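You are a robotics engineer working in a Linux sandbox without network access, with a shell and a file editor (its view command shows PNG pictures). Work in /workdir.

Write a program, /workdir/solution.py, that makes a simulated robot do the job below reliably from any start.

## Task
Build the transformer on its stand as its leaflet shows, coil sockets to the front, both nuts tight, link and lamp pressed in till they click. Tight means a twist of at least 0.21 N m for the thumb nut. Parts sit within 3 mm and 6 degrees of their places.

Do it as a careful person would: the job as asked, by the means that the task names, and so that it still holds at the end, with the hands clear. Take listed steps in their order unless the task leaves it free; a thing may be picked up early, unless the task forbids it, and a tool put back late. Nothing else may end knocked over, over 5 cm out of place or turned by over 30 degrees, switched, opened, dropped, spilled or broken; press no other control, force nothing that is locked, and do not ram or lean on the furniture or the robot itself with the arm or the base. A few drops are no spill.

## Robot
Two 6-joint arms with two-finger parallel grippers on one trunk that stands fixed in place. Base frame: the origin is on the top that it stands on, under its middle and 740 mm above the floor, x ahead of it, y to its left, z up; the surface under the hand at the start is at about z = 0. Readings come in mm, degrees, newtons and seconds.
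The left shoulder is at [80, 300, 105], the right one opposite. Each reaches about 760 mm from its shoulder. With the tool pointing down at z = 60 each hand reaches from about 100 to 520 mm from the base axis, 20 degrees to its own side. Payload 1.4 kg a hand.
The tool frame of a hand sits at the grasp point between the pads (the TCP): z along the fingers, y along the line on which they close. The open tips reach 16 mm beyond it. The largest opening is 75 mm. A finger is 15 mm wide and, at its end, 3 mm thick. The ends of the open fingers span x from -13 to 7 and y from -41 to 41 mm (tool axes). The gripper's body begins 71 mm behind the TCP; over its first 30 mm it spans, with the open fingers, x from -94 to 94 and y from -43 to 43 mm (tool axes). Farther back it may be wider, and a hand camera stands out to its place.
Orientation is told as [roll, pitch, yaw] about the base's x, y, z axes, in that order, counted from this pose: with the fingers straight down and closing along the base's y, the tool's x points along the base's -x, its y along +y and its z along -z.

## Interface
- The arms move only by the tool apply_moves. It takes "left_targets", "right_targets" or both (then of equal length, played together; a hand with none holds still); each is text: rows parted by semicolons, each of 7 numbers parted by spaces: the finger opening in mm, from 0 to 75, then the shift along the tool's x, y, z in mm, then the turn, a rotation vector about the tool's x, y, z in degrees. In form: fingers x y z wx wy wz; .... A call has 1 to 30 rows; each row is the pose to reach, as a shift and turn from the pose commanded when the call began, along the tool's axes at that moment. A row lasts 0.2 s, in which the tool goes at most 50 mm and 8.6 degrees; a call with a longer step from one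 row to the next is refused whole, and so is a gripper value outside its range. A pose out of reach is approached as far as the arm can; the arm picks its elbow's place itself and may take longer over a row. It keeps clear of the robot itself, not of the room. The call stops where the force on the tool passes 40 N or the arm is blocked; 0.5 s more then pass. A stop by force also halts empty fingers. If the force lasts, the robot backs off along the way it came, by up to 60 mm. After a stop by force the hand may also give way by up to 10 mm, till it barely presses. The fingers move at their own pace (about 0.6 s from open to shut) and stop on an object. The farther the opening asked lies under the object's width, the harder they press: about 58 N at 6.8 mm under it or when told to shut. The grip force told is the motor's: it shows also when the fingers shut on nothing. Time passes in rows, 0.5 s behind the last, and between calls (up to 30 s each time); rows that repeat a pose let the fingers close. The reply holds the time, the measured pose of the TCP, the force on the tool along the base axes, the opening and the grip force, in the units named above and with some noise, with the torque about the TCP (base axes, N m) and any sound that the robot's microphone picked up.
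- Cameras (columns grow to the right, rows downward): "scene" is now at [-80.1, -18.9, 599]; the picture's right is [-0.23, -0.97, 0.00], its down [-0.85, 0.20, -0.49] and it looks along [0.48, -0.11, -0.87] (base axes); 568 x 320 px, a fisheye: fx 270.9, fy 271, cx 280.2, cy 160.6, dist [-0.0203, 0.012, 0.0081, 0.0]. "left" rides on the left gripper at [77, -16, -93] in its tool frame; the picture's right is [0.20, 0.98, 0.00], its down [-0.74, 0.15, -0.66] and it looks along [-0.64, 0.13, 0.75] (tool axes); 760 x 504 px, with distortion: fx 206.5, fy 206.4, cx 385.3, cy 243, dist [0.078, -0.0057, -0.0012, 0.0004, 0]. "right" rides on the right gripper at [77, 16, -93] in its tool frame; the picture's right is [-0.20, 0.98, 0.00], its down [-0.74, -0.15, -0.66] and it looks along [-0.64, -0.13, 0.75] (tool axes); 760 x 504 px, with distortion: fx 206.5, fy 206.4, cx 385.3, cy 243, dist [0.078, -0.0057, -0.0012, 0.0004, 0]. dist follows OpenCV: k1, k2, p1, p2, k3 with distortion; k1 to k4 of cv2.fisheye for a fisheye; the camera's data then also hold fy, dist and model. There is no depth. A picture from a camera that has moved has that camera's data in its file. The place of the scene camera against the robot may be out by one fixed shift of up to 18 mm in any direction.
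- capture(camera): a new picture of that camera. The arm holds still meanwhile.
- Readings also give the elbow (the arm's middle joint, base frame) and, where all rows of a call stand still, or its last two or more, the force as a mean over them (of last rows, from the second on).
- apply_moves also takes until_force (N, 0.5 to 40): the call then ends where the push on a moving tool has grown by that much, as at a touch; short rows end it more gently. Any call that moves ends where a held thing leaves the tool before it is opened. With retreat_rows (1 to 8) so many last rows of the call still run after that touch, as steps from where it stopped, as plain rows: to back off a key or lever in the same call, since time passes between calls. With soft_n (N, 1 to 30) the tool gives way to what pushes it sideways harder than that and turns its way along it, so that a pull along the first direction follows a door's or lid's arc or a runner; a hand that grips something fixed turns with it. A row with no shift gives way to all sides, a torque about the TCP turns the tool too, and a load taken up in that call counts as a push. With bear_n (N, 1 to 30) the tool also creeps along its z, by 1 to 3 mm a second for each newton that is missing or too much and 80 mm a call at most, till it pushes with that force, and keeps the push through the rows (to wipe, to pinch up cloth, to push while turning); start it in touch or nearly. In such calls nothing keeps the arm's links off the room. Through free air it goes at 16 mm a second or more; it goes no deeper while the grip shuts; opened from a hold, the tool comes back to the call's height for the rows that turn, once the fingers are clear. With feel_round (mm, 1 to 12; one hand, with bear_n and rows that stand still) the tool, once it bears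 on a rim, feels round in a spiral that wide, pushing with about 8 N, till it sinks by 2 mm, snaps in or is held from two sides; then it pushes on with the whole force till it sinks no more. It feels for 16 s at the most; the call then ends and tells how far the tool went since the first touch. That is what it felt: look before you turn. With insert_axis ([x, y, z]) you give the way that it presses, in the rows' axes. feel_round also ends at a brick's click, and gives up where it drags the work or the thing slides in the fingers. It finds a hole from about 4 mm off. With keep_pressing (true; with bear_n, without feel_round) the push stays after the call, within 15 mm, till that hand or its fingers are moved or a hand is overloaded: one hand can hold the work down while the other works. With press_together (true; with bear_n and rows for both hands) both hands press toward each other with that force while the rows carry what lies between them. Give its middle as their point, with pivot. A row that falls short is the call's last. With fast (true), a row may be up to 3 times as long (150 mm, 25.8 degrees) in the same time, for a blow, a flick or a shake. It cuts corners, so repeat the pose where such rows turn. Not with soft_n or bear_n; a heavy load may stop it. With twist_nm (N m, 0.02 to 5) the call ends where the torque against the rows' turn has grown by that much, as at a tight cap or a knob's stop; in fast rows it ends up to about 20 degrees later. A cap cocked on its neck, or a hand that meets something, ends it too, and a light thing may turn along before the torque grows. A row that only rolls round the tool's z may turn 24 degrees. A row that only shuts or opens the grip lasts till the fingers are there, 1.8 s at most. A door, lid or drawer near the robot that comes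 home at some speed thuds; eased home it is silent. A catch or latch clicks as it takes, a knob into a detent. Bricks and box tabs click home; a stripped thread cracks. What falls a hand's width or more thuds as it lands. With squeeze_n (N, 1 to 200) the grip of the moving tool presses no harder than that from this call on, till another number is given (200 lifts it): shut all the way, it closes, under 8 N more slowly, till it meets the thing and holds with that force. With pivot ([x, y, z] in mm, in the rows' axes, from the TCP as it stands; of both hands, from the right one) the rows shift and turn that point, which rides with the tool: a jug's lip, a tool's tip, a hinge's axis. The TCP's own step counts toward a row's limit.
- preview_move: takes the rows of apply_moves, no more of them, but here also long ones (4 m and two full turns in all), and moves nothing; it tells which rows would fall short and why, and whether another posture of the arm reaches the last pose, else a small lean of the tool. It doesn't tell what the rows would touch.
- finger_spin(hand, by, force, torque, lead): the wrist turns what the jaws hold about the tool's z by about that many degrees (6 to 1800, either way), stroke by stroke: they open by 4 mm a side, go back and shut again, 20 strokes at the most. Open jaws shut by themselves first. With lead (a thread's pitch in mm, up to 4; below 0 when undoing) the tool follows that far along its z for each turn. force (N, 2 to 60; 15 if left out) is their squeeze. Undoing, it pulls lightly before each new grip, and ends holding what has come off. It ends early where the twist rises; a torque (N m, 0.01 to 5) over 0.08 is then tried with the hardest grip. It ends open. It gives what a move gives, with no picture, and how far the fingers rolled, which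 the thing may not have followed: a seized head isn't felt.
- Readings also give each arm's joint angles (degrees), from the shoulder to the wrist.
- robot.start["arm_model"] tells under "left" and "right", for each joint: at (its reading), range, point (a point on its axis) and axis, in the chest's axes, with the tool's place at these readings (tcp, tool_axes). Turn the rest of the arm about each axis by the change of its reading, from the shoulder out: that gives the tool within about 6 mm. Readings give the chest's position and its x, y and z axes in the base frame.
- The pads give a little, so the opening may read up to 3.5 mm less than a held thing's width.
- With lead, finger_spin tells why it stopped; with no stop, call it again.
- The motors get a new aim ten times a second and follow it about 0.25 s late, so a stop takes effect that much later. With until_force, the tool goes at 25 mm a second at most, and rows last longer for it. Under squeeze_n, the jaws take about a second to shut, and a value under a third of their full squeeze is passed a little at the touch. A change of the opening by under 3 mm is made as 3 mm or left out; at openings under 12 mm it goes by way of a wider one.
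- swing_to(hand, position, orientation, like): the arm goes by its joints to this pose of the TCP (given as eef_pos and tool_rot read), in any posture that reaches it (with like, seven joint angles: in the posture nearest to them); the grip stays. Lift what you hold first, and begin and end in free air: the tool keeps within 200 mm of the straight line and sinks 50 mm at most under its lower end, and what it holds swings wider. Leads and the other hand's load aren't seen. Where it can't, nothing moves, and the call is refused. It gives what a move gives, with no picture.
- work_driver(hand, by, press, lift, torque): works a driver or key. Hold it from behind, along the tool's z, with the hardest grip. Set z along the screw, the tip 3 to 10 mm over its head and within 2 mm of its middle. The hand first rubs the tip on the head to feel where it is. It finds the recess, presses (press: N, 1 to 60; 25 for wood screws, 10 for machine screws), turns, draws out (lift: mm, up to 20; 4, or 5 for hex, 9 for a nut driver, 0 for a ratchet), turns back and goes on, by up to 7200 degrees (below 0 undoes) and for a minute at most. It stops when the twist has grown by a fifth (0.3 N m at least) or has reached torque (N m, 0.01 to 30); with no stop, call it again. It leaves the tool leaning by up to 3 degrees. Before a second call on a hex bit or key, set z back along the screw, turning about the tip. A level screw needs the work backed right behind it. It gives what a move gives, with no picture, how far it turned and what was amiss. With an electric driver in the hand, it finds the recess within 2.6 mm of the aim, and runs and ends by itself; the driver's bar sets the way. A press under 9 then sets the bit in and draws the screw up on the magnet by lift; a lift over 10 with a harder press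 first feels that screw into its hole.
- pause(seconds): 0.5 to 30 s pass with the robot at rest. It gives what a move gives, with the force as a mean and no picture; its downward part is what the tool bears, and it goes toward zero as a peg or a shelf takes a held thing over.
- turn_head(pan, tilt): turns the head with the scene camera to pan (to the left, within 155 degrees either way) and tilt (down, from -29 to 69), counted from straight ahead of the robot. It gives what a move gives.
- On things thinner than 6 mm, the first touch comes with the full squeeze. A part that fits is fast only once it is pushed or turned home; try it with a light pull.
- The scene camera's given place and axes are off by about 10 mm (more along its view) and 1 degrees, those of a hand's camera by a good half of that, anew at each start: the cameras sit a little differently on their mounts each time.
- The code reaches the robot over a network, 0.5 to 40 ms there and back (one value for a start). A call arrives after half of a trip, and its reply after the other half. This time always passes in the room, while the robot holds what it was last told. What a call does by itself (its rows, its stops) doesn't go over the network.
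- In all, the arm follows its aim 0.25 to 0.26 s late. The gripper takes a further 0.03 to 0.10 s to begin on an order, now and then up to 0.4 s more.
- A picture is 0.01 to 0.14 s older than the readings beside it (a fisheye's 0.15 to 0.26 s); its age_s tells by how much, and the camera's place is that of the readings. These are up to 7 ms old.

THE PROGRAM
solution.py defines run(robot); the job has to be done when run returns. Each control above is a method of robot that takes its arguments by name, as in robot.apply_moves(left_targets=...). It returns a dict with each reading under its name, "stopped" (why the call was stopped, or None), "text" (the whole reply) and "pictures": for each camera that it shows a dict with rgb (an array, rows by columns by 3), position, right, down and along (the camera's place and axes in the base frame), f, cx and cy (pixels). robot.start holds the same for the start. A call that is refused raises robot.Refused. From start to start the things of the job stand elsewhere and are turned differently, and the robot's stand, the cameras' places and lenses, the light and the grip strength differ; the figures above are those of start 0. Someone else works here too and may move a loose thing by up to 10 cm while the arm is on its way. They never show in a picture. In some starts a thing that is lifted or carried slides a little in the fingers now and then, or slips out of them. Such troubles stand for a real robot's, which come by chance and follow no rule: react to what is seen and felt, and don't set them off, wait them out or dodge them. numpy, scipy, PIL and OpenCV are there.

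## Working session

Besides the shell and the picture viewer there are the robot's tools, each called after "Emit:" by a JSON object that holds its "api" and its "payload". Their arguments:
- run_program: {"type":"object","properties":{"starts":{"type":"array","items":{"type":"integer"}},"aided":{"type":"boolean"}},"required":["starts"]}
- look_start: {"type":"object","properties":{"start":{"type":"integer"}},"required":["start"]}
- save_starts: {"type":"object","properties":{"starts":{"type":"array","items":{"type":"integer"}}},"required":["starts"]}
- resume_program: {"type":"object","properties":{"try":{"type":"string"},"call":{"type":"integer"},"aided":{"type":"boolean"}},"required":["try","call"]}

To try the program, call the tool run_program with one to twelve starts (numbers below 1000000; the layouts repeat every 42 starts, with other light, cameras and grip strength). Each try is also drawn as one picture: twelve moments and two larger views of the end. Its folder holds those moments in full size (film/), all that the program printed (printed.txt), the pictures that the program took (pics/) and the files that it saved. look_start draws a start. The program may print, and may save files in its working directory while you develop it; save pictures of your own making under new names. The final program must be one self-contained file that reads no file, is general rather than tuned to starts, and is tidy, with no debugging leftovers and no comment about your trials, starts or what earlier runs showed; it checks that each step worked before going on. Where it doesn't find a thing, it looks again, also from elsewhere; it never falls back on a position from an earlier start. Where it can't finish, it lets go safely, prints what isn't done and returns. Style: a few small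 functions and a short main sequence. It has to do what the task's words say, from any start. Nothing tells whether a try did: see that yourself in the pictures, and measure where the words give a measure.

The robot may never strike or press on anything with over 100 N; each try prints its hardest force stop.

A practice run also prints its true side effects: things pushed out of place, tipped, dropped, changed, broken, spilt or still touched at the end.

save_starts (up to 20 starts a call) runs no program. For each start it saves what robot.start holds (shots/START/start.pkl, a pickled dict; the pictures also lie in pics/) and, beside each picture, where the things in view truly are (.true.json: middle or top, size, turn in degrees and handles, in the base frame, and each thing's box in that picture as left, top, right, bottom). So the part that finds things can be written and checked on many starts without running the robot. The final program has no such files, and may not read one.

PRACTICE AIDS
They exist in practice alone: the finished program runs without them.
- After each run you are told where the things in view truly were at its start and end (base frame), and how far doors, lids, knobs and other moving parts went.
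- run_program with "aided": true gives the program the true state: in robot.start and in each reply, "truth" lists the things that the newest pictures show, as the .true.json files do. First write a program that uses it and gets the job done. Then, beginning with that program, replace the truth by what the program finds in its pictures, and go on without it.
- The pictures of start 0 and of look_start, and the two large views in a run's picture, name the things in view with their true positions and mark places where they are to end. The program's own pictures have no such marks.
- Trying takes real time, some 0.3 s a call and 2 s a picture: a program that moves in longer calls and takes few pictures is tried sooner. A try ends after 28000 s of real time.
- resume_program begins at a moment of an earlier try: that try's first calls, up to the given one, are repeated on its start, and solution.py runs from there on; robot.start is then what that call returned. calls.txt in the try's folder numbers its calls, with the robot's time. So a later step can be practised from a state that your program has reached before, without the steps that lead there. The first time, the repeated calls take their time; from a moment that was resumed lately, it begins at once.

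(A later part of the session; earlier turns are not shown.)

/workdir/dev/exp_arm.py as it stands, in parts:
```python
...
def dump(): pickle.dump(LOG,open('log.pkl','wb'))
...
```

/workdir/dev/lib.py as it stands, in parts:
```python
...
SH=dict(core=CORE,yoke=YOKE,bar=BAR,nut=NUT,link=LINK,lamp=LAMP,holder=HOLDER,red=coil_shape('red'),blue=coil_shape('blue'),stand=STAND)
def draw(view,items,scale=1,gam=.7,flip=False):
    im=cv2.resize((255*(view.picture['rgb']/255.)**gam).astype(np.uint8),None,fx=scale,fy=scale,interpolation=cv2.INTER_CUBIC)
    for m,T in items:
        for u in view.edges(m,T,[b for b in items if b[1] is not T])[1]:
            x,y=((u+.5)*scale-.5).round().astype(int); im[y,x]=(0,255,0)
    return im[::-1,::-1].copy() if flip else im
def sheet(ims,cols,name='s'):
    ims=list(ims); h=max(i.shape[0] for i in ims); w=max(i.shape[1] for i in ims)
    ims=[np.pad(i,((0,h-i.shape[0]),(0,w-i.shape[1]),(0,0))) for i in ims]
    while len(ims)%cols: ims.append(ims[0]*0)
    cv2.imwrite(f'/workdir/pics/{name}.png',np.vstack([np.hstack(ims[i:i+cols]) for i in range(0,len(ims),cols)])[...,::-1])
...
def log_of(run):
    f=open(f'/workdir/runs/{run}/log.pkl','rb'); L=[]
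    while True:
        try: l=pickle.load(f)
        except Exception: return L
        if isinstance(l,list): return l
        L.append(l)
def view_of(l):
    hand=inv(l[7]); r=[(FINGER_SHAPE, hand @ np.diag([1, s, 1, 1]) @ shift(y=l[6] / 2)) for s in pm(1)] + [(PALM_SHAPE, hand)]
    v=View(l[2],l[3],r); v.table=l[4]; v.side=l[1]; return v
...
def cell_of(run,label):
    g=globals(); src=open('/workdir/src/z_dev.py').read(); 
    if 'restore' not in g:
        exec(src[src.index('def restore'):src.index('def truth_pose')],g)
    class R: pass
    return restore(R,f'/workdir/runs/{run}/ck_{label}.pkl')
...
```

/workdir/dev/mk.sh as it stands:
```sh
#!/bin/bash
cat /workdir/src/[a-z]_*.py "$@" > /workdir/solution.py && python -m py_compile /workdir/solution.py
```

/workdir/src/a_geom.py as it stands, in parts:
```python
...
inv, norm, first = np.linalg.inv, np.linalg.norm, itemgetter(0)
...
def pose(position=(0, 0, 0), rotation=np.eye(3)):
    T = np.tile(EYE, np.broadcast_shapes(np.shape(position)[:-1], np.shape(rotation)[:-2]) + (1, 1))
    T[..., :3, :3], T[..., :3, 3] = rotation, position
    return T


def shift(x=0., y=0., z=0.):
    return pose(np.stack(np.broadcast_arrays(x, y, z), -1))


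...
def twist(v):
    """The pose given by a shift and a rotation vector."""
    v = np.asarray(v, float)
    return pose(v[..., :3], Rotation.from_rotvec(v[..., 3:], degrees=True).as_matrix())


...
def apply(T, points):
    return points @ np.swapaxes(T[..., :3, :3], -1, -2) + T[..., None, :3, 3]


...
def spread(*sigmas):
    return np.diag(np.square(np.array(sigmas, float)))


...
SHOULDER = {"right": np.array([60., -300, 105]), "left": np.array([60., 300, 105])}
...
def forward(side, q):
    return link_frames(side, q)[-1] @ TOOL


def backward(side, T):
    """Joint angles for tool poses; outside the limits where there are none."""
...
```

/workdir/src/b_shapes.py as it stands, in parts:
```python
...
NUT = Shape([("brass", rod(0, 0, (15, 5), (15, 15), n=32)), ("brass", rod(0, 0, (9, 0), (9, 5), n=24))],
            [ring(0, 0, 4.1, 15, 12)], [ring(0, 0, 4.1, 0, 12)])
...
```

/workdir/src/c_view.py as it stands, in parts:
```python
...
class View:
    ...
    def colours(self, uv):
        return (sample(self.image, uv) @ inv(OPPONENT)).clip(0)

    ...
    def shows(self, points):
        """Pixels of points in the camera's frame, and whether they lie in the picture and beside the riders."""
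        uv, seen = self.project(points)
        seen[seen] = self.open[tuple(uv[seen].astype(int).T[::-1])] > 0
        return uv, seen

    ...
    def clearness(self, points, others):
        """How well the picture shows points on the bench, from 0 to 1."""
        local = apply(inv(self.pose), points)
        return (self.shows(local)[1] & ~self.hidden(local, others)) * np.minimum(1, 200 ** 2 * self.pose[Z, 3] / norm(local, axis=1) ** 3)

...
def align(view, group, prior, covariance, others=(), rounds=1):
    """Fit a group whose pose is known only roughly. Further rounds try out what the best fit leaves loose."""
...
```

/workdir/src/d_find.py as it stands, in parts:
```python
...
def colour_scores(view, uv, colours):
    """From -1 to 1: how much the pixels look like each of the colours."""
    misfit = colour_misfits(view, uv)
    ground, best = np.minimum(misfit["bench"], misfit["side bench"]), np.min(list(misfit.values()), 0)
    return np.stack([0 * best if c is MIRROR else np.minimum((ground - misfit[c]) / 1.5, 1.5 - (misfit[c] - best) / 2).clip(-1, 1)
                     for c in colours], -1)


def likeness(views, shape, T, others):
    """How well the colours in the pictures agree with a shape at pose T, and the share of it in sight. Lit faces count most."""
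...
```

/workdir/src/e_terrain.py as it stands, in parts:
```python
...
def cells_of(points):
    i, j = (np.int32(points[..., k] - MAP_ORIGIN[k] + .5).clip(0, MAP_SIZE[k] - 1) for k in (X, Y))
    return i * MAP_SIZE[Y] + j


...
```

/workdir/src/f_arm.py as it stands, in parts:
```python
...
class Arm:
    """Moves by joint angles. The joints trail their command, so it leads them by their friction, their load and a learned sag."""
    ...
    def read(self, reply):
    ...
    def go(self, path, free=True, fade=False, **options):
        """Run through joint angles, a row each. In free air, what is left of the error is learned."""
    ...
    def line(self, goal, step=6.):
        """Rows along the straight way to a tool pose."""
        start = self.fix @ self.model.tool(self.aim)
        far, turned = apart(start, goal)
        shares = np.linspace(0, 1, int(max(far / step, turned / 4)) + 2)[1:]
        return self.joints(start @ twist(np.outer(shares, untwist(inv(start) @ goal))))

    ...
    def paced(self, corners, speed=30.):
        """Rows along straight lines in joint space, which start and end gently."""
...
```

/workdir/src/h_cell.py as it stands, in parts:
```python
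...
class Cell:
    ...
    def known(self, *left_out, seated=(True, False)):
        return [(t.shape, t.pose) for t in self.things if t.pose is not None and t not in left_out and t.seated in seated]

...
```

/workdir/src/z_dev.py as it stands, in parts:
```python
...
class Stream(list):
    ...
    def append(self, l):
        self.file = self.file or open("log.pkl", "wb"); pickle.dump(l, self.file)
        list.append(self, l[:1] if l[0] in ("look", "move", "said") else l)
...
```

View /workdir/pics/s.png

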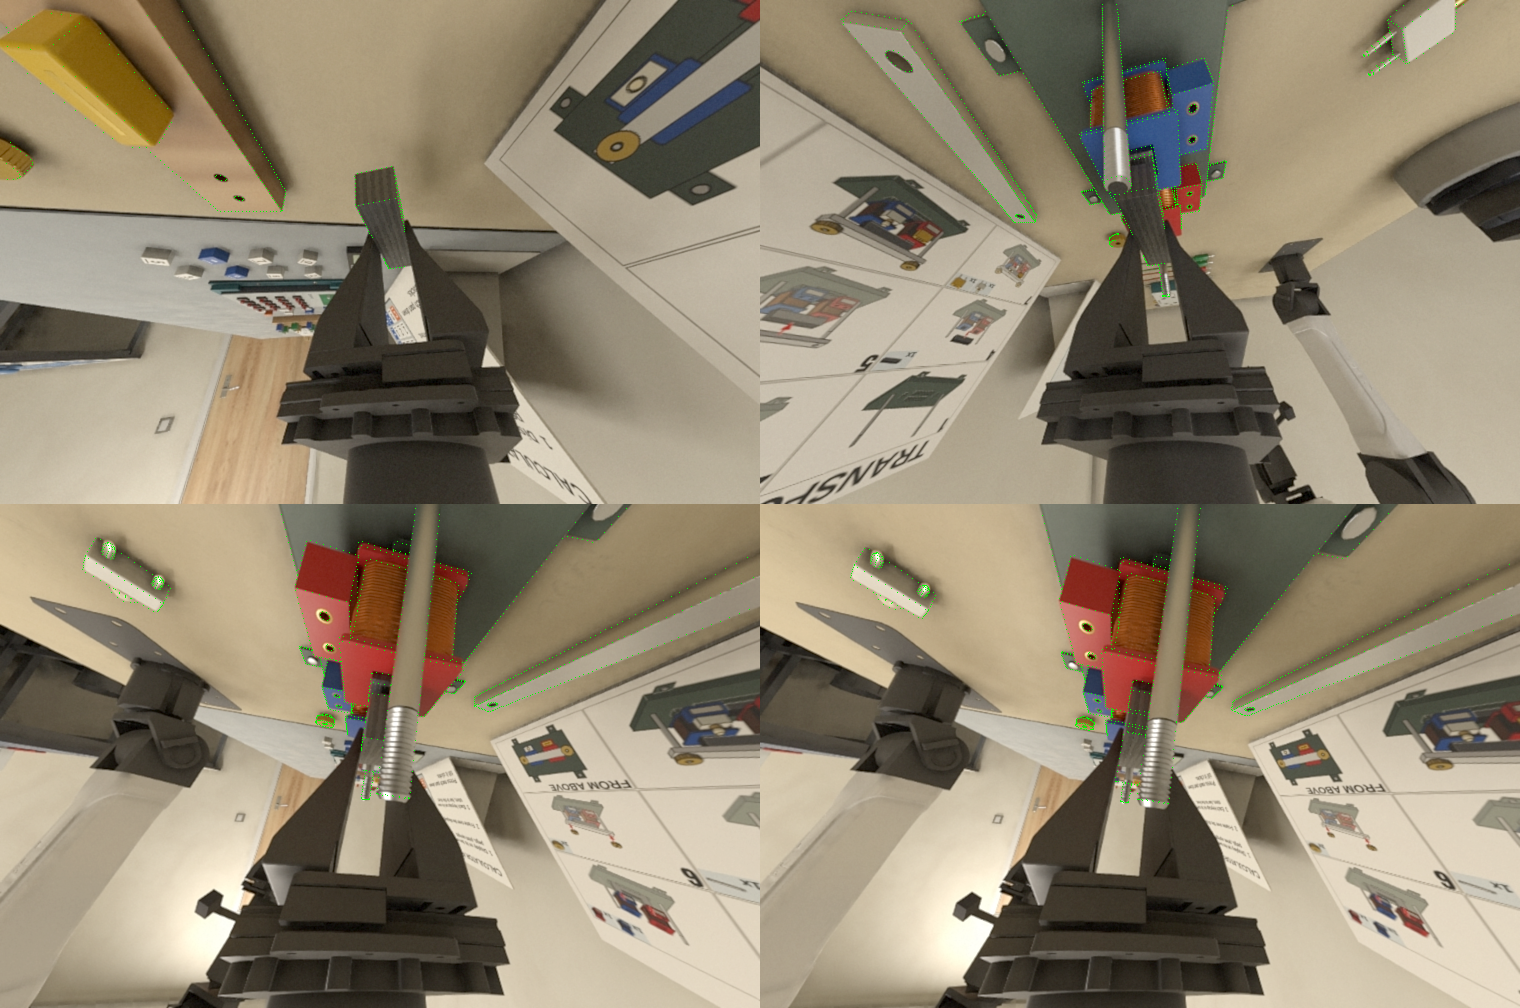

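```bash
cd /workdir; export OMP_NUM_THREADS=1 OPENBLAS_NUM_THREADS=1; cat > dev/z30.py <<'E'
exec(open('/workdir/dev/lib.py').read())
import os
name={'core':'core','red coil':'red','blue coil':'blue','yoke':'yoke','clamp bar':'bar','left nut':'nut','right nut':'nut'}
out=[]
for r in sorted(glob.glob('/workdir/runs/02[579]_start*')):
    L=log_of(os.path.basename(r)); n=0; k=-1; last=None; prev=None
    for i,l in enumerate(L):
        if l[0]=='width': n=0; prev=None
        if l[0]=='grip': last=l
        if l[0]=='look':
            k+=1
            if l[11]:
                n+=1
                if norm(last[2][:3])>2.2 or norm(last[2][3:])>4:
                    v=view_of(l); shape=SH[name.get(l[11][0],l[11][0])]
                    others=[(SH[name.get(m,m)],G) for m,G in l[12]]
                    tool=v.pose@inv(l[7]); before=l[11][1]@twist(last[2])
                    fit=align(v,[(shape,inv(before))],tool,spread(.4,.3,.4,.4,.7,.4),others)
                    move=tool[:3,:3]@(apply(inv(l[11][1]),shape.middle[None])-apply(inv(before),shape.middle[None]))[0]
                    nxt=[m for m in L[i:] if m[0] in('inserted','mishap','seated')][:2]
                    print(r[14:],k,l[11][0],n,f'{fit.share:.2f}->{last[1]:.2f}',move.round(1),last[2][3:].round(0),[ (m[0][:3],m[2] if m[0]=='inserted' else m[2][:2].round(1) if m[0]=='seated' else m[1][-22:]) for m in nxt])
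                    out.append((l,before))
pickle.dump(out,open('/tmp/slides.pkl','wb'))
E
python dev/z30.py
```

```text
025_start1 75 link 3 0.46->0.54 [-1.6  0.4  2.1] [-1.  4.  0.] [('ins', 0), ('sea', array([-1.4,  1.1]))]
025_start1 83 lamp 2 0.35->0.44 [-0.7  0.5 -0.3] [0. 4. 0.] [('ins', 0), ('sea', array([0.3, 0.6]))]
025_start11 23 red coil 1 0.23->0.63 [ 3.3  1.1 -1.5] [-9.  0.  0.] [('ins', 0), ('sea', array([0.1, 0.3]))]
025_start11 73 link 3 0.47->0.54 [-1.4  0.1  2.3] [-0.  4. -0.] [('ins', 0), ('sea', array([-2.6,  0.3]))]
025_start15 16 lamp 1 0.31->0.60 [ 4.4  0.8 -2.8] [-0. -2. -0.] [('ins', 0), ('sea', array([0. , 0.3]))]
025_start18 23 core 1 0.60->0.80 [-0.2 -0.3  2.3] [-1. -0. -0.] [('ins', 0), ('sea', array([-0.1,  0.6]))]
025_start18 36 blue coil 2 0.23->0.61 [ 0.  -0.1 -3.2] [ 0. -3.  0.] [('ins', 0), ('sea', array([ 0.2, -0.5]))]
025_start18 55 clamp bar 2 0.43->0.82 [ 0.4  0.6 -3. ] [-0. -3. -0.] [('ins', 0), ('sea', array([ 0.3, -0.6]))]
025_start18 92 lamp 1 0.39->0.48 [ 0.7 -1.3 -1.9] [-1. -1. -1.] [('ins', 0), ('sea', array([-0.5, -0.9]))]
025_start21 46 clamp bar 2 0.48->0.70 [-0.   0.1 -3.8] [ 0. -0. -0.] [('ins', 0), ('sea', array([0.3, 0.6]))]
025_start21 96 lamp 1 0.37->0.55 [ 0.1 -0.7 -0. ] [ 4. -0. -0.] [('ins', 0), ('sea', array([ 3.2, -1.3]))]
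025_start3 24 core 2 0.32->0.70 [-2.1 -0.2 -2.9] [ 0.  3. -0.] [('ins', 0), ('sea', array([ 0.9, -0.2]))]
025_start3 42 yoke 2 0.33->0.57 [-0.1 -0.3 -2.3] [-0. -0. -0.] [('ins', 0), ('sea', array([-0.3,  0.8]))]
025_start3 55 left nut 1 0.75->0.58 [ 0.3  1.  -0.1] [ 0.  5. -0.] [('ins', 0), ('ins', 0)]
025_start3 65 right nut 2 0.36->0.40 [0.2 0.3 2.4] [-0.  1.  0.] [('ins', 0), ('ins', 0)]
025_start3 66 right nut 3 0.15->0.45 [-0.4 -0.8 -2.7] [-0.  6.  0.] [('ins', 0), ('ins', 0)]
025_start33 37 blue coil 1 0.17->0.59 [-2.  -0.2 -0.2] [-8. -0.  0.] [('ins', 0), ('sea', array([-0.2, -0.1]))]
025_start35 17 core 2 0.35->0.64 [-0.2  0.2 -2.7] [-0.  1. -0.] [('ins', 0), ('sea', array([0.2, 0.4]))]
025_start4 17 core 2 0.51->0.69 [-1.4  0.  -3.7] [0. 1. 0.] [('ins', 0), ('sea', array([ 0. , -0.5]))]
025_start4 30 red coil 4 0.27->0.62 [ 0.  -0.  -6.5] [-0. -0.  0.] [('ins', 1), ('sea', array([0.4, 0.4]))]
025_start7 29 yoke 1 0.46->0.81 [-0.2  0.1 -2.2] [ 0. -0. -0.] [('ins', 0), ('sea', array([-0. ,  0.4]))]
025_start7 40 clamp bar 2 0.27->0.85 [-0.4 -3.3 -1.7] [ 2. -2. -1.] [('ins', 3), ('sea', array([ 0.7, -1.2]))]
025_start7 52 left nut 2 0.62->0.55 [-0.5 -0.4  0. ] [-0.  4.  0.] [('ins', 0), ('ins', 0)]
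027_start0 24 red coil 1 0.17->0.54 [ 0.4  3.  -0.5] [-9.  0.  0.] [('ins', 0), ('sea', array([-0.4,  0.5]))]
027_start10 11 core 2 0.33->0.64 [-3.2 -0.2 -3.7] [ 0.  4. -0.] [('ins', 0), ('sea', array([ 0.4, -0.3]))]
027_start10 40 clamp bar 6 0.30->0.51 [ 0.1 13.4  1.2] [ 1. -4. -0.] [('ins', 3), ('sea', array([0.5, 0.3]))]
027_start10 42 clamp bar 8 0.47->0.81 [ 0.4 11.1 -0.9] [ 0. -0.  0.] [('ins', 3), ('sea', array([0.5, 0.3]))]
027_start11 24 red coil 1 0.24->0.65 [ 2.8  1.4 -2.2] [-10.   0.   0.] [('ins', 0), ('sea', array([-1. ,  0.1]))]
027_start13 52 yoke 4 0.37->0.55 [-0.1 -1.1 -2.4] [-0. -1. -0.] [('ins', 1), ('sea', array([0.6, 2. ]))]
027_start14 26 core 2 0.31->0.58 [-0.9 -0.  -4.1] [ 0.  1. -0.] [('ins', 0), ('sea', array([-0.5, -0.3]))]
027_start16 65 clamp bar 1 0.33->0.62 [ 1.  -0.6 -3.1] [-2. -1.  1.] [('ins', 0), ('sea', array([-0.4,  0.3]))]
027_start17 39 blue coil 2 0.22->0.60 [ 0.  -0.2 -5.3] [ 0. -3.  0.] [('ins', 0), ('sea', array([0.4, 0.1]))]
029_start20 26 core 2 0.21->0.69 [-2.5  0.4 -3.4] [-1.  4.  0.] [('ins', 0), ('sea', array([-0.1,  0.5]))]
029_start20 89 link 1 0.32->0.56 [ 0.2  0.6 -5.9] [-3. -2.  0.] [('ins', 0), ('sea', array([1.9, 0.1]))]
029_start26 91 lamp 2 0.42->0.59 [-1.3  1.1 -0.8] [-0.  2. -0.] [('ins', 0), ('sea', array([-2. , -0.6]))]
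029_start27 41 yoke 2 0.25->0.55 [-0.2 -0.  -2.8] [-1. -1. -0.] [('ins', 0), ('sea', array([1.8, 1. ]))]
029_start27 58 clamp bar 2 0.32->0.64 [ 0.  -0.3 -2.4] [0. 0. 0.] [('ins', 0), ('sea', array([-0.7, -0.7]))]
029_start27 87 right nut 2 0.14->0.55 [ 1.9 -1.1 -2.6] [ 0. -2.  0.] [('ins', 0), ('sea', array([-0.3, -0.2]))]
029_start30 24 red coil 2 0.25->0.60 [ 0.2  1.8 -4.7] [-0.  3.  0.] [('ins', 0), ('sea', array([0.9, 0.9]))]
029_start30 37 yoke 2 0.34->0.55 [-0.1 -3.8 -2.3] [-0. -1. -0.] [('ins', 0), ('sea', array([1. , 4.6]))]
029_start30 45 yoke 4 0.41->0.66 [-0.1 -0.3  2.8] [-1. -3. -0.] [('mis', "in the left hand's way"), ('mis', 'm to put the yoke down')]
029_start30 49 yoke 8 0.41->0.68 [ 0.3  0.5 14.2] [-0.  5. -0.] [('mis', "in the left hand's way"), ('mis', 'm to put the yoke down')]
```

```bash
cd /workdir; export OMP_NUM_THREADS=1 OPENBLAS_NUM_THREADS=1; cat > dev/z31.py <<'E'
exec(open('/workdir/dev/lib.py').read())
import os
rows=[]
for r in sorted(glob.glob('/workdir/runs/02[579]_start*')):
    L=log_of(os.path.basename(r)); buf=[]
    for l in L:
        if l[0]=='move': buf.append(l)
        elif l[0]=='settle':
            for m in buf[-(l[1]+1):]: rows.append(np.r_[m[2],m[2]-m[4],norm(m[10]),norm(m[7][:2,3]-SHOULDER[m[1]][:2]),l[1]])
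            buf=[]
R=np.array(rows); np.save('/tmp/settles.npy',R)
for lo in range(100,700,50):
    k=(R[:,13]>=lo)&(R[:,13]<lo+50)
    if k.sum(): print(lo,k.sum(),'rms',np.sqrt((R[k,6:12]**2).mean(0)),'p99',np.percentile(abs(R[k,6:12]),99,axis=0),'iters',R[k,14].mean().round(1))
print()
for lo in range(20,170,15):
    k=(R[:,2]>=lo)&(R[:,2]<lo+15)
    if k.sum(): print(lo,k.sum(),'rms',np.sqrt((R[k,6:12]**2).mean(0)),'p99',np.percentile(abs(R[k,6:12]),99,axis=0),'iters',R[k,14].mean().round(1))
E
python dev/z31.py; sed -n 48,58p runs/029_start25/calls.txt | cut -c1-400
```

```text
100 31 rms [0.19 0.34 0.13 0.17 0.11 0.22] p99 [0.4  0.82 0.33 0.41 0.27 0.42] iters 0.5
150 157 rms [0.2  0.26 0.18 0.19 0.16 0.26] p99 [0.55 0.68 0.45 0.46 0.41 0.67] iters 1.1
200 317 rms [0.18 0.28 0.2  0.22 0.22 0.23] p99 [0.6  0.67 0.55 0.58 0.86 0.65] iters 2.3
250 854 rms [0.13 0.2  0.22 0.24 0.17 0.23] p99 [0.4  0.63 0.6  0.71 0.47 0.7 ] iters 2.5
300 1312 rms [0.1  0.17 0.24 0.26 0.18 0.22] p99 [0.34 0.48 0.68 0.76 0.5  0.67] iters 3.1
350 885 rms [0.09 0.17 0.28 0.29 0.16 0.21] p99 [0.31 0.54 0.79 0.9  0.48 0.7 ] iters 3.4
400 1179 rms [0.07 0.19 0.29 0.29 0.15 0.19] p99 [0.26 0.62 0.82 0.79 0.41 0.5 ] iters 3.5
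450 487 rms [0.06 0.19 0.34 0.38 0.14 0.21] p99 [0.19 0.52 1.04 1.09 0.42 0.58] iters 4.0
500 290 rms [0.06 0.21 0.38 0.36 0.17 0.16] p99 [0.25 0.74 1.21 0.88 0.42 0.49] iters 3.0
550 70 rms [0.05 0.28 0.48 0.32 0.19 0.16] p99 [0.18 0.76 1.45 0.76 0.54 0.53] iters 2.6
600 21 rms [0.04 0.29 0.39 0.37 0.23 0.14] p99 [0.11 0.67 1.11 1.02 0.51 0.26] iters 3.1

35 7 rms [0.07 0.38 0.52 0.31 0.15 0.13] p99 [0.13 0.58 0.86 0.6  0.24 0.19] iters 1.4
50 204 rms [0.06 0.27 0.52 0.4  0.16 0.16] p99 [0.26 0.75 1.45 1.14 0.47 0.42] iters 2.4
65 803 rms [0.07 0.23 0.34 0.31 0.16 0.19] p99 [0.22 0.79 1.06 0.79 0.45 0.54] iters 3.2
80 1641 rms [0.08 0.16 0.27 0.28 0.15 0.19] p99 [0.28 0.46 0.79 0.79 0.41 0.49] iters 3.6
95 1245 rms [0.09 0.15 0.24 0.25 0.16 0.2 ] p99 [0.32 0.47 0.73 0.74 0.47 0.54] iters 3.1
110 624 rms [0.11 0.16 0.24 0.27 0.17 0.22] p99 [0.36 0.48 0.68 0.71 0.45 0.58] iters 2.6
125 622 rms [0.14 0.21 0.21 0.3  0.16 0.26] p99 [0.41 0.62 0.59 0.93 0.45 0.78] iters 2.1
140 379 rms [0.17 0.29 0.19 0.3  0.21 0.3 ] p99 [0.5  0.78 0.59 1.06 0.6  0.99] iters 2.9
155 78 rms [0.24 0.32 0.13 0.31 0.37 0.22] p99 [0.69 0.68 0.38 0.89 0.88 0.51] iters 4.7
48 263.1 s apply_moves
49 263.9 s apply_moves
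50 264.6 s apply_moves
51 265.5 s apply_moves
52 268.0 s apply_moves
53 269.7 s apply_moves
54 270.4 s swing_to
55 271.8 s apply_moves
56 276.7 s apply_moves
57 280.7 s apply_moves
58 280.7 s capture
```

```bash
cd /workdir; cat > dev/x9.py <<'E'
def run(robot):
    arm = Arm(robot, "right", []); rng = np.random.default_rng(1)
    send = arm.send
    for q0 in ([20., 38, 60, 50, 0, 0], [20, 15, 85, 60, 0, 0], [20, -15, 120, 50, 10, 30]):
        q0 = np.array(q0, float); arm.go(arm.paced([q0]), fade=True); T0 = arm.model.tool(q0); print(T0[:3, 3])
        for n in (1, 2, 3, 5):
            def ramped(aims, **k):
                if len(aims) < n:
                    aims = forward("right", np.linspace(backward("right", arm.command), backward("right", aims[-1]), n + 1)[1:])
                send(aims, **k)
            arm.send = ramped; errs = []
            for t in range(14):
                goal = shift(*rng.normal(0, 1.5, 3)) @ T0; e = []
                for k in range(3):
                    arm.go(arm.line(goal)); e.append(norm((arm.tool() - goal)[:3, 3]))
                errs.append(e)
            print(n, np.median(errs, 0), np.sqrt((np.array(errs) ** 2).mean(0)), np.max(errs, 0))
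        arm.send = send
E
dev/mk.sh dev/x9.py
```

```text
(no output)
```

Emit:
{"api": "run_program", "payload": {"starts": [23,16], "aided": true}}

```text
start 23: the program ran to its end; ended at 547 s after 507 calls; force stops 0; side effects: none; picture: runs/030_start23/film.png
truly, at the start (base frame, mm): iron core middle [247.0, 174.0, 35.0], turned -171.0 degrees; red coil middle [285.0, -214.0, 23.0], turned -91.0 degrees; blue coil middle [240.0, 75.0, 23.0], turned -173.0 degrees; iron yoke middle [484.0, -285.0, 10.0], turned -72.0 degrees; clamp bar middle [456.0, 109.0, 6.0], turned -58.0 degrees; thumb nut middle [476.0, -39.0, 8.0], turned 78.0 degrees; thumb nut middle [192.0, -193.0, 8.0], turned 45.0 degrees; yellow bridging link middle [413.0, -243.0, 24.0], turned -103.0 degrees; white lamp block middle [167.0, 37.0, 8.0], turned 86.0 degrees; green patch lead middle [368.0, 267.0, 3.0]; small beech holder middle [406.0, -273.0, 10.0], turned -103.0 degrees; red patch lead middle [368.0, 345.0, 3.0]; green banana plug middle [261.0, 287.0, 6.0], turned -90.0 degrees; red banana plug middle [261.0, 325.0, 6.0], turned -90.0 degrees; green banana plug middle [261.0, 247.0, 6.0], turned -90.0 degrees; red banana plug middle [261.0, 365.0, 6.0], turned -90.0 degrees
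truly, at the end (base frame, mm): iron core middle [247.0, 174.0, 35.0], turned -171.0 degrees; red coil middle [285.0, -214.0, 23.0], turned -91.0 degrees; blue coil middle [240.0, 75.0, 23.0], turned -173.0 degrees; iron yoke middle [484.0, -285.0, 10.0], turned -72.0 degrees; clamp bar middle [456.0, 109.0, 6.0], turned -58.0 degrees; thumb nut middle [476.0, -39.0, 8.0], turned 78.0 degrees; thumb nut middle [192.0, -193.0, 8.0], turned 45.0 degrees; yellow bridging link middle [413.0, -243.0, 24.0], turned -103.0 degrees; white lamp block middle [167.0, 37.0, 8.0], turned 86.0 degrees; green patch lead middle [368.0, 267.0, 3.0]; red patch lead middle [368.0, 345.0, 3.0]; small beech holder middle [406.0, -273.0, 10.0], turned -103.0 degrees; green banana plug middle [261.0, 287.0, 6.0], turned -90.0 degrees; red banana plug middle [261.0, 325.0, 6.0], turned -90.0 degrees; green banana plug middle [261.0, 247.0, 6.0], turned -90.0 degrees; red banana plug middle [261.0, 365.0, 6.0], turned -90.0 degrees
[ 549.19 -121.95  103.8 ]
1 [2.84 1.59 1.81] [4.49 2.64 2.17] [7.9  6.01 3.43]
2 [2.83 2.53 1.78] [3.06 2.78 2.11] [5.33 4.82 3.74]
3 [1.78 1.46 2.13] [2.23 2.25 2.46] [4.11 4.32 4.86]
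5 [2.61 2.01 1.55] [3.25 2.75 2.12] [5.98 5.52 4.02]
[ 415.79 -170.5   131.53]
1 [2.3  1.17 1.41] [2.25 1.63 1.56] [3.5  3.16 2.56]
2 [1.31 1.32 0.97] [1.75 1.57 1.44] [3.06 2.43 3.09]
3 [1.49 0.95 1.44] [1.8  1.56 1.92] [3.36 3.92 4.66]
5 [1.83 1.06 1.15] [2.02 1.6  1.42] [3.33 4.29 2.84]
[ 314.86 -214.79  116.59]
1 [1.17 0.9  1.18] [1.74 1.44 1.13] [3.44 2.62 1.88]
2 [1.43 1.14 1.19] [1.83 1.23 1.35] [3.67 1.77 2.47]
3 [1.82 1.28 1.36] [1.92 1.65 1.46] [2.87 2.86 2.15]
5 [1.27 1.21 1.29] [1.66 1.56 1.32] [3.28 3.61 2.31]

start 16: the program ran to its end; ended at 569 s after 507 calls; force stops 0; side effects: none; picture: runs/030_start16/film.png
truly, at the start (base frame, mm): iron core middle [476.0, 199.0, 35.0], turned 104.0 degrees; red coil middle [225.0, -205.0, 23.0], turned -72.0 degrees; blue coil middle [135.0, -17.0, 23.0], turned 160.0 degrees; iron yoke middle [478.0, -271.0, 10.0], turned -85.0 degrees; clamp bar middle [449.0, 12.0, 6.0], turned -60.0 degrees; thumb nut middle [274.0, 167.0, 8.0], turned -115.0 degrees; thumb nut middle [252.0, -300.0, 8.0], turned -54.0 degrees; yellow bridging link middle [313.0, -288.0, 6.0], turned 112.0 degrees; white lamp block middle [548.0, -331.0, 8.0], turned 13.0 degrees; green patch lead middle [368.0, 267.0, 3.0]; small beech holder middle [380.0, -255.0, 10.0], turned -90.0 degrees; red patch lead middle [368.0, 345.0, 3.0]; green banana plug middle [261.0, 287.0, 6.0], turned -90.0 degrees; red banana plug middle [261.0, 325.0, 6.0], turned -90.0 degrees; green banana plug middle [261.0, 247.0, 6.0], turned -90.0 degrees; zero keycap middle [391.0, -441.0, 7.0], turned -120.0 degrees
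truly, at the end (base frame, mm): iron core middle [476.0, 199.0, 35.0], turned 104.0 degrees; red coil middle [225.0, -205.0, 23.0], turned -72.0 degrees; blue coil middle [135.0, -17.0, 23.0], turned 160.0 degrees; iron yoke middle [478.0, -271.0, 10.0], turned -85.0 degrees; clamp bar middle [449.0, 12.0, 6.0], turned -60.0 degrees; thumb nut middle [274.0, 167.0, 8.0], turned -115.0 degrees; thumb nut middle [252.0, -300.0, 8.0], turned -54.0 degrees; yellow bridging link middle [313.0, -288.0, 6.0], turned 112.0 degrees; white lamp block middle [548.0, -331.0, 8.0], turned 13.0 degrees; green patch lead middle [368.0, 267.0, 3.0]; small beech holder middle [380.0, -255.0, 10.0], turned -90.0 degrees; red patch lead middle [368.0, 345.0, 3.0]; green banana plug middle [261.0, 287.0, 6.0], turned -90.0 degrees; red banana plug middle [261.0, 325.0, 6.0], turned -90.0 degrees; green banana plug middle [261.0, 247.0, 6.0], turned -90.0 degrees; red banana plug middle [261.0, 365.0, 6.0], turned -90.0 degrees
[ 549.19 -121.95  103.8 ]
1 [3.15 2.19 1.59] [4.3  3.32 2.07] [8.07 7.41 3.85]
2 [2.68 2.22 1.41] [3.97 2.51 1.7 ] [6.48 4.26 3.29]
3 [2.15 1.36 2.41] [3.7  2.34 3.75] [7.59 4.95 7.56]
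5 [4.12 1.89 2.4 ] [3.96 3.68 3.64] [5.62 6.94 8.33]
[ 415.79 -170.5   131.53]
1 [1.66 1.48 1.28] [2.   1.56 1.61] [3.55 2.48 3.35]
2 [1.58 1.13 1.53] [1.8  1.62 1.97] [2.62 3.73 4.71]
3 [1.41 1.16 1.59] [1.91 1.44 1.89] [3.71 3.29 3.99]
5 [1.71 1.6  1.51] [1.93 1.61 2.02] [3.03 2.48 3.91]
[ 314.86 -214.79  116.59]
1 [1.92 1.28 1.07] [2.15 1.41 1.43] [3.31 2.09 3.11]
2 [1.36 1.13 1.28] [1.51 1.37 1.43] [2.73 2.77 2.3 ]
3 [1.58 0.92 0.98] [1.92 1.11 1.23] [3.75 2.   1.99]
5 [1.07 0.98 1.15] [1.51 1.27 1.39] [2.3  2.38 2.84]
```

```bash
cd /workdir; export OMP_NUM_THREADS=1 OPENBLAS_NUM_THREADS=1; cat > dev/z31.py <<'E'
exec(open('/workdir/dev/lib.py').read())
import os
rows=[]
for r in sorted(glob.glob('/workdir/runs/02[579]_start*')):
    L=log_of(os.path.basename(r)); M=[]; buf=[]
    for l in L:
        if l[0]=='move': buf.append(l)
        elif l[0]=='settle':
            b=buf[-(l[1]+2):]
            for p,m in zip(b,b[1:]):
                if abs(m[2]-p[4]).max()<2: rows.append(np.r_[m[2],m[2]-m[4],m[6],m[3]-p[3],m[4]-p[4],p[6],m[2]-p[4]])
            buf=[]
R=np.array(rows); np.save('/tmp/settles.npy',R)
for j in (0,1,2,3,4):
  print('joint',j)
  for lo,hi in ((40,70),(70,85),(85,110),(110,170)):
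    k=(R[:,2]>=lo)&(R[:,2]<hi); e=R[k,6+j]; w=R[k,12+j]; pw=R[k,30+j]; need=R[k,36+j]
    out=[]
    for m in ((w*pw<0),(w*pw>0),(w==0)):
        s=np.where(w==0,1,w)
        out.append(f'n{m.sum():4d} short {np.mean((e*s)[m]):5.2f} sd {np.std((e*s)[m]):.2f} need {np.mean(abs(need[m])):.2f}')
    print(' ',lo,' | '.join(out))
E
python dev/z31.py
```

```text
joint 0
  40 n  59 short  0.00 sd 0.09 need 0.15 | n  34 short -0.04 sd 0.09 need 0.09 | n 206 short -0.00 sd 0.02 need 0.02
  70 n 118 short  0.01 sd 0.10 need 0.16 | n 118 short -0.05 sd 0.09 need 0.11 | n 416 short -0.00 sd 0.02 need 0.02
  85 n 388 short -0.01 sd 0.12 need 0.18 | n 278 short -0.04 sd 0.11 need 0.12 | n 879 short  0.00 sd 0.03 need 0.02
  110 n 289 short -0.04 sd 0.17 need 0.21 | n 175 short -0.08 sd 0.16 need 0.14 | n 379 short  0.00 sd 0.04 need 0.02
joint 1
  40 n  60 short  0.14 sd 0.22 need 0.25 | n 180 short  0.06 sd 0.21 need 0.31 | n  42 short  0.00 sd 0.07 need 0.02
  70 n 142 short  0.09 sd 0.15 need 0.19 | n 326 short  0.04 sd 0.17 need 0.22 | n 128 short -0.02 sd 0.07 need 0.02
  85 n 375 short  0.06 sd 0.14 need 0.19 | n 665 short  0.01 sd 0.15 need 0.19 | n 363 short -0.01 sd 0.07 need 0.02
  110 n 369 short -0.12 sd 0.23 need 0.27 | n 237 short -0.09 sd 0.19 need 0.21 | n 179 short -0.01 sd 0.10 need 0.02
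joint 2
  40 n 139 short -0.08 sd 0.40 need 0.53 | n 122 short -0.17 sd 0.39 need 0.46 | n  29 short -0.06 sd 0.23 need 0.02
  70 n 281 short -0.01 sd 0.29 need 0.40 | n 233 short -0.09 sd 0.31 need 0.45 | n  96 short -0.01 sd 0.17 need 0.02
  85 n 531 short  0.08 sd 0.22 need 0.37 | n 702 short -0.05 sd 0.25 need 0.49 | n 220 short -0.01 sd 0.11 need 0.02
  110 n 297 short  0.07 sd 0.17 need 0.26 | n 371 short -0.08 sd 0.21 need 0.26 | n 147 short -0.00 sd 0.08 need 0.02
joint 3
  40 n 155 short -0.16 sd 0.31 need 0.42 | n 108 short -0.10 sd 0.35 need 0.40 | n  26 short  0.09 sd 0.23 need 0.02
  70 n 379 short -0.13 sd 0.30 need 0.41 | n 173 short -0.12 sd 0.27 need 0.41 | n  64 short -0.01 sd 0.19 need 0.02
  85 n 802 short -0.07 sd 0.24 need 0.40 | n 475 short -0.07 sd 0.25 need 0.49 | n 186 short  0.00 sd 0.14 need 0.02
  110 n 432 short -0.09 sd 0.28 need 0.29 | n 287 short -0.12 sd 0.31 need 0.36 | n  99 short  0.04 sd 0.20 need 0.02
joint 4
  40 n 154 short -0.13 sd 0.14 need 0.19 | n  58 short -0.06 sd 0.15 need 0.13 | n  63 short -0.01 sd 0.07 need 0.02
  70 n 287 short -0.12 sd 0.15 need 0.20 | n 120 short -0.04 sd 0.15 need 0.16 | n 177 short -0.00 sd 0.07 need 0.02
  85 n 746 short -0.11 sd 0.15 need 0.19 | n 301 short -0.06 sd 0.15 need 0.15 | n 365 short -0.01 sd 0.08 need 0.02
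  110 n 400 short -0.10 sd 0.19 need 0.22 | n 225 short -0.09 sd 0.20 need 0.15 | n 166 short  0.00 sd 0.10 need 0.02
```

```bash
cd /workdir; export OMP_NUM_THREADS=1 OPENBLAS_NUM_THREADS=1; cat > dev/z32.py <<'E'
exec(open('/workdir/dev/lib.py').read())
cell=cell_of('029_start20','survey'); L=log_of('029_start20'); looks=[l for l in L if l[0]=='look'][:26]; V=[view_of(l) for l in looks]
nut=cell.parts[6]; T=nut.pose; print(T[:3,3]); ims=[]
others=cell.known(nut)
for i,v in enumerate(V):
    uv,seen=v.shows(apply(inv(v.pose)@T,NUT.middle[None]))
    if seen[0]:
        c=v.clearness(T[None,:3,3],others)[0]
        print(i,v.side,looks[i][8],round(c,2),np.round(likeness([v],NUT,T,others),2), colour_scores(v,uv,['brass'])[0], v.colours(uv)[0], v.table)
        u=uv[0].astype(int); im=np.pad(draw(v,[(NUT,T)],3),((200,200),(200,200),(0,0))); ims.append(im[u[1]*3+100:u[1]*3+300,u[0]*3+100:u[0]*3+300])
sheet(ims,6)
g=cell.ground; print([g.ravel()[cells_of(T[:3,3]+[dx,0,0])] for dx in range(-40,20,5)])
E
python dev/z32.py; sed -n 14,44p runs/029_start20/notes.txt
```

```text
[ 154.1  -189.71    0.01]
2 right True 0.38 [-0.36  1.  ] [-1.] [254.66 253.47 176.  ] [132.92 113.88  81.36]
4 right True 0.34 [-0.35  1.  ] [-1.] [254.9  254.68 208.35] [132.92 113.88  81.36]
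9 left True 0.09 [0.94 0.94] [1.] [77.87 54.11 16.46] [155.51 133.38 106.5 ]
10 left True 0.23 [0.92 1.  ] [1.] [82.98 57.84 19.71] [155.51 133.38 106.5 ]
11 left True 0.15 [0.83 1.  ] [1.] [107.17  70.54  21.39] [155.51 133.38 106.5 ]
14 left True 0.2 [0.93 0.86] [1.] [70.55 48.37 14.38] [155.51 133.38 106.5 ]
16 left True 0.16 [0.93 1.  ] [1.] [94.   65.31 21.25] [155.51 133.38 106.5 ]
18 left True 0.24 [0.97 1.  ] [1.] [71.38 49.16 15.19] [155.51 133.38 106.5 ]
20 left True 0.18 [0.96 1.  ] [1.] [78.98 53.85 16.62] [155.51 133.38 106.5 ]
21 right True 0.34 [0.86 1.  ] [1.] [186.77 145.32  55.36] [132.92 113.88  81.36]
22 left True 0.48 [0.91 0.72] [1.] [188.65 145.23  58.94] [155.51 133.38 106.5 ]
[np.float32(0.0), np.float32(0.0), np.float32(0.0), np.float32(0.0), np.float32(0.0), np.float32(0.0), np.float32(0.0), np.float32(0.0), np.float32(0.0), np.float32(0.0), np.float32(0.0), np.float32(0.0)]
look 13 left 0.59 414 fix [-0.15 -0.67 -0.32]
find holder 0.73 [ 405.56 -246.53   -0.79] []
find core 0.44 [419.41 180.84   0.21] []
find red coil 0.71 [ 236.97 -177.21   -0.65] []
find blue coil 0.68 [339.46 144.8   -0.19] []
find yoke 0.73 [214.62 -84.39  -0.47] []
find clamp bar 0.65 [488.54  31.64  -1.06] []
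find left nut 0.74 [312.57  78.98   0.06] []
find right nut 0.0 None []
look 14 left 0.60 351 fix [ 0.32  0.05 -0.05]
find right nut 0.0 None []
look 15 left 0.56 370 fix [ 0.16 -0.01 -0.05]
find right nut 0.0 None []
look 16 left 0.52 286 fix [-0.16 -0.07 -0.02]
find right nut 0.0 None []
look 17 left 0.62 438 fix [-0.12 -0.53 -0.12]
find right nut 0.0 None []
look 18 left 0.59 387 fix [-0.27 -0.3   0.18]
find right nut 0.0 None []
look 19 left 0.65 438 fix [ 0.01 -0.45 -0.33]
find right nut 0.0 None []
look 20 left 0.59 284 fix [0.03 0.01 0.13]
find right nut 0.0 None []
look 21 right 0.61 357 fix [ 0.02 -0.12 -0.29]
find link 0.58 [ 345.52 -258.      5.52] []
find lamp 0.39 [ 406.86 -379.29    7.74] []
find right nut 0 None []
look 22 left 0.66 290 fix [0.05 0.27 0.11]
find right nut 0.4 [ 154.1  -189.71    0.01] []
ck survey 58
plan clamp bar 53.0 right 0 [ -1.     0.    -0.     0.     0.26  -0.97  -0.   -33.75  20.01] 0.0 True
```

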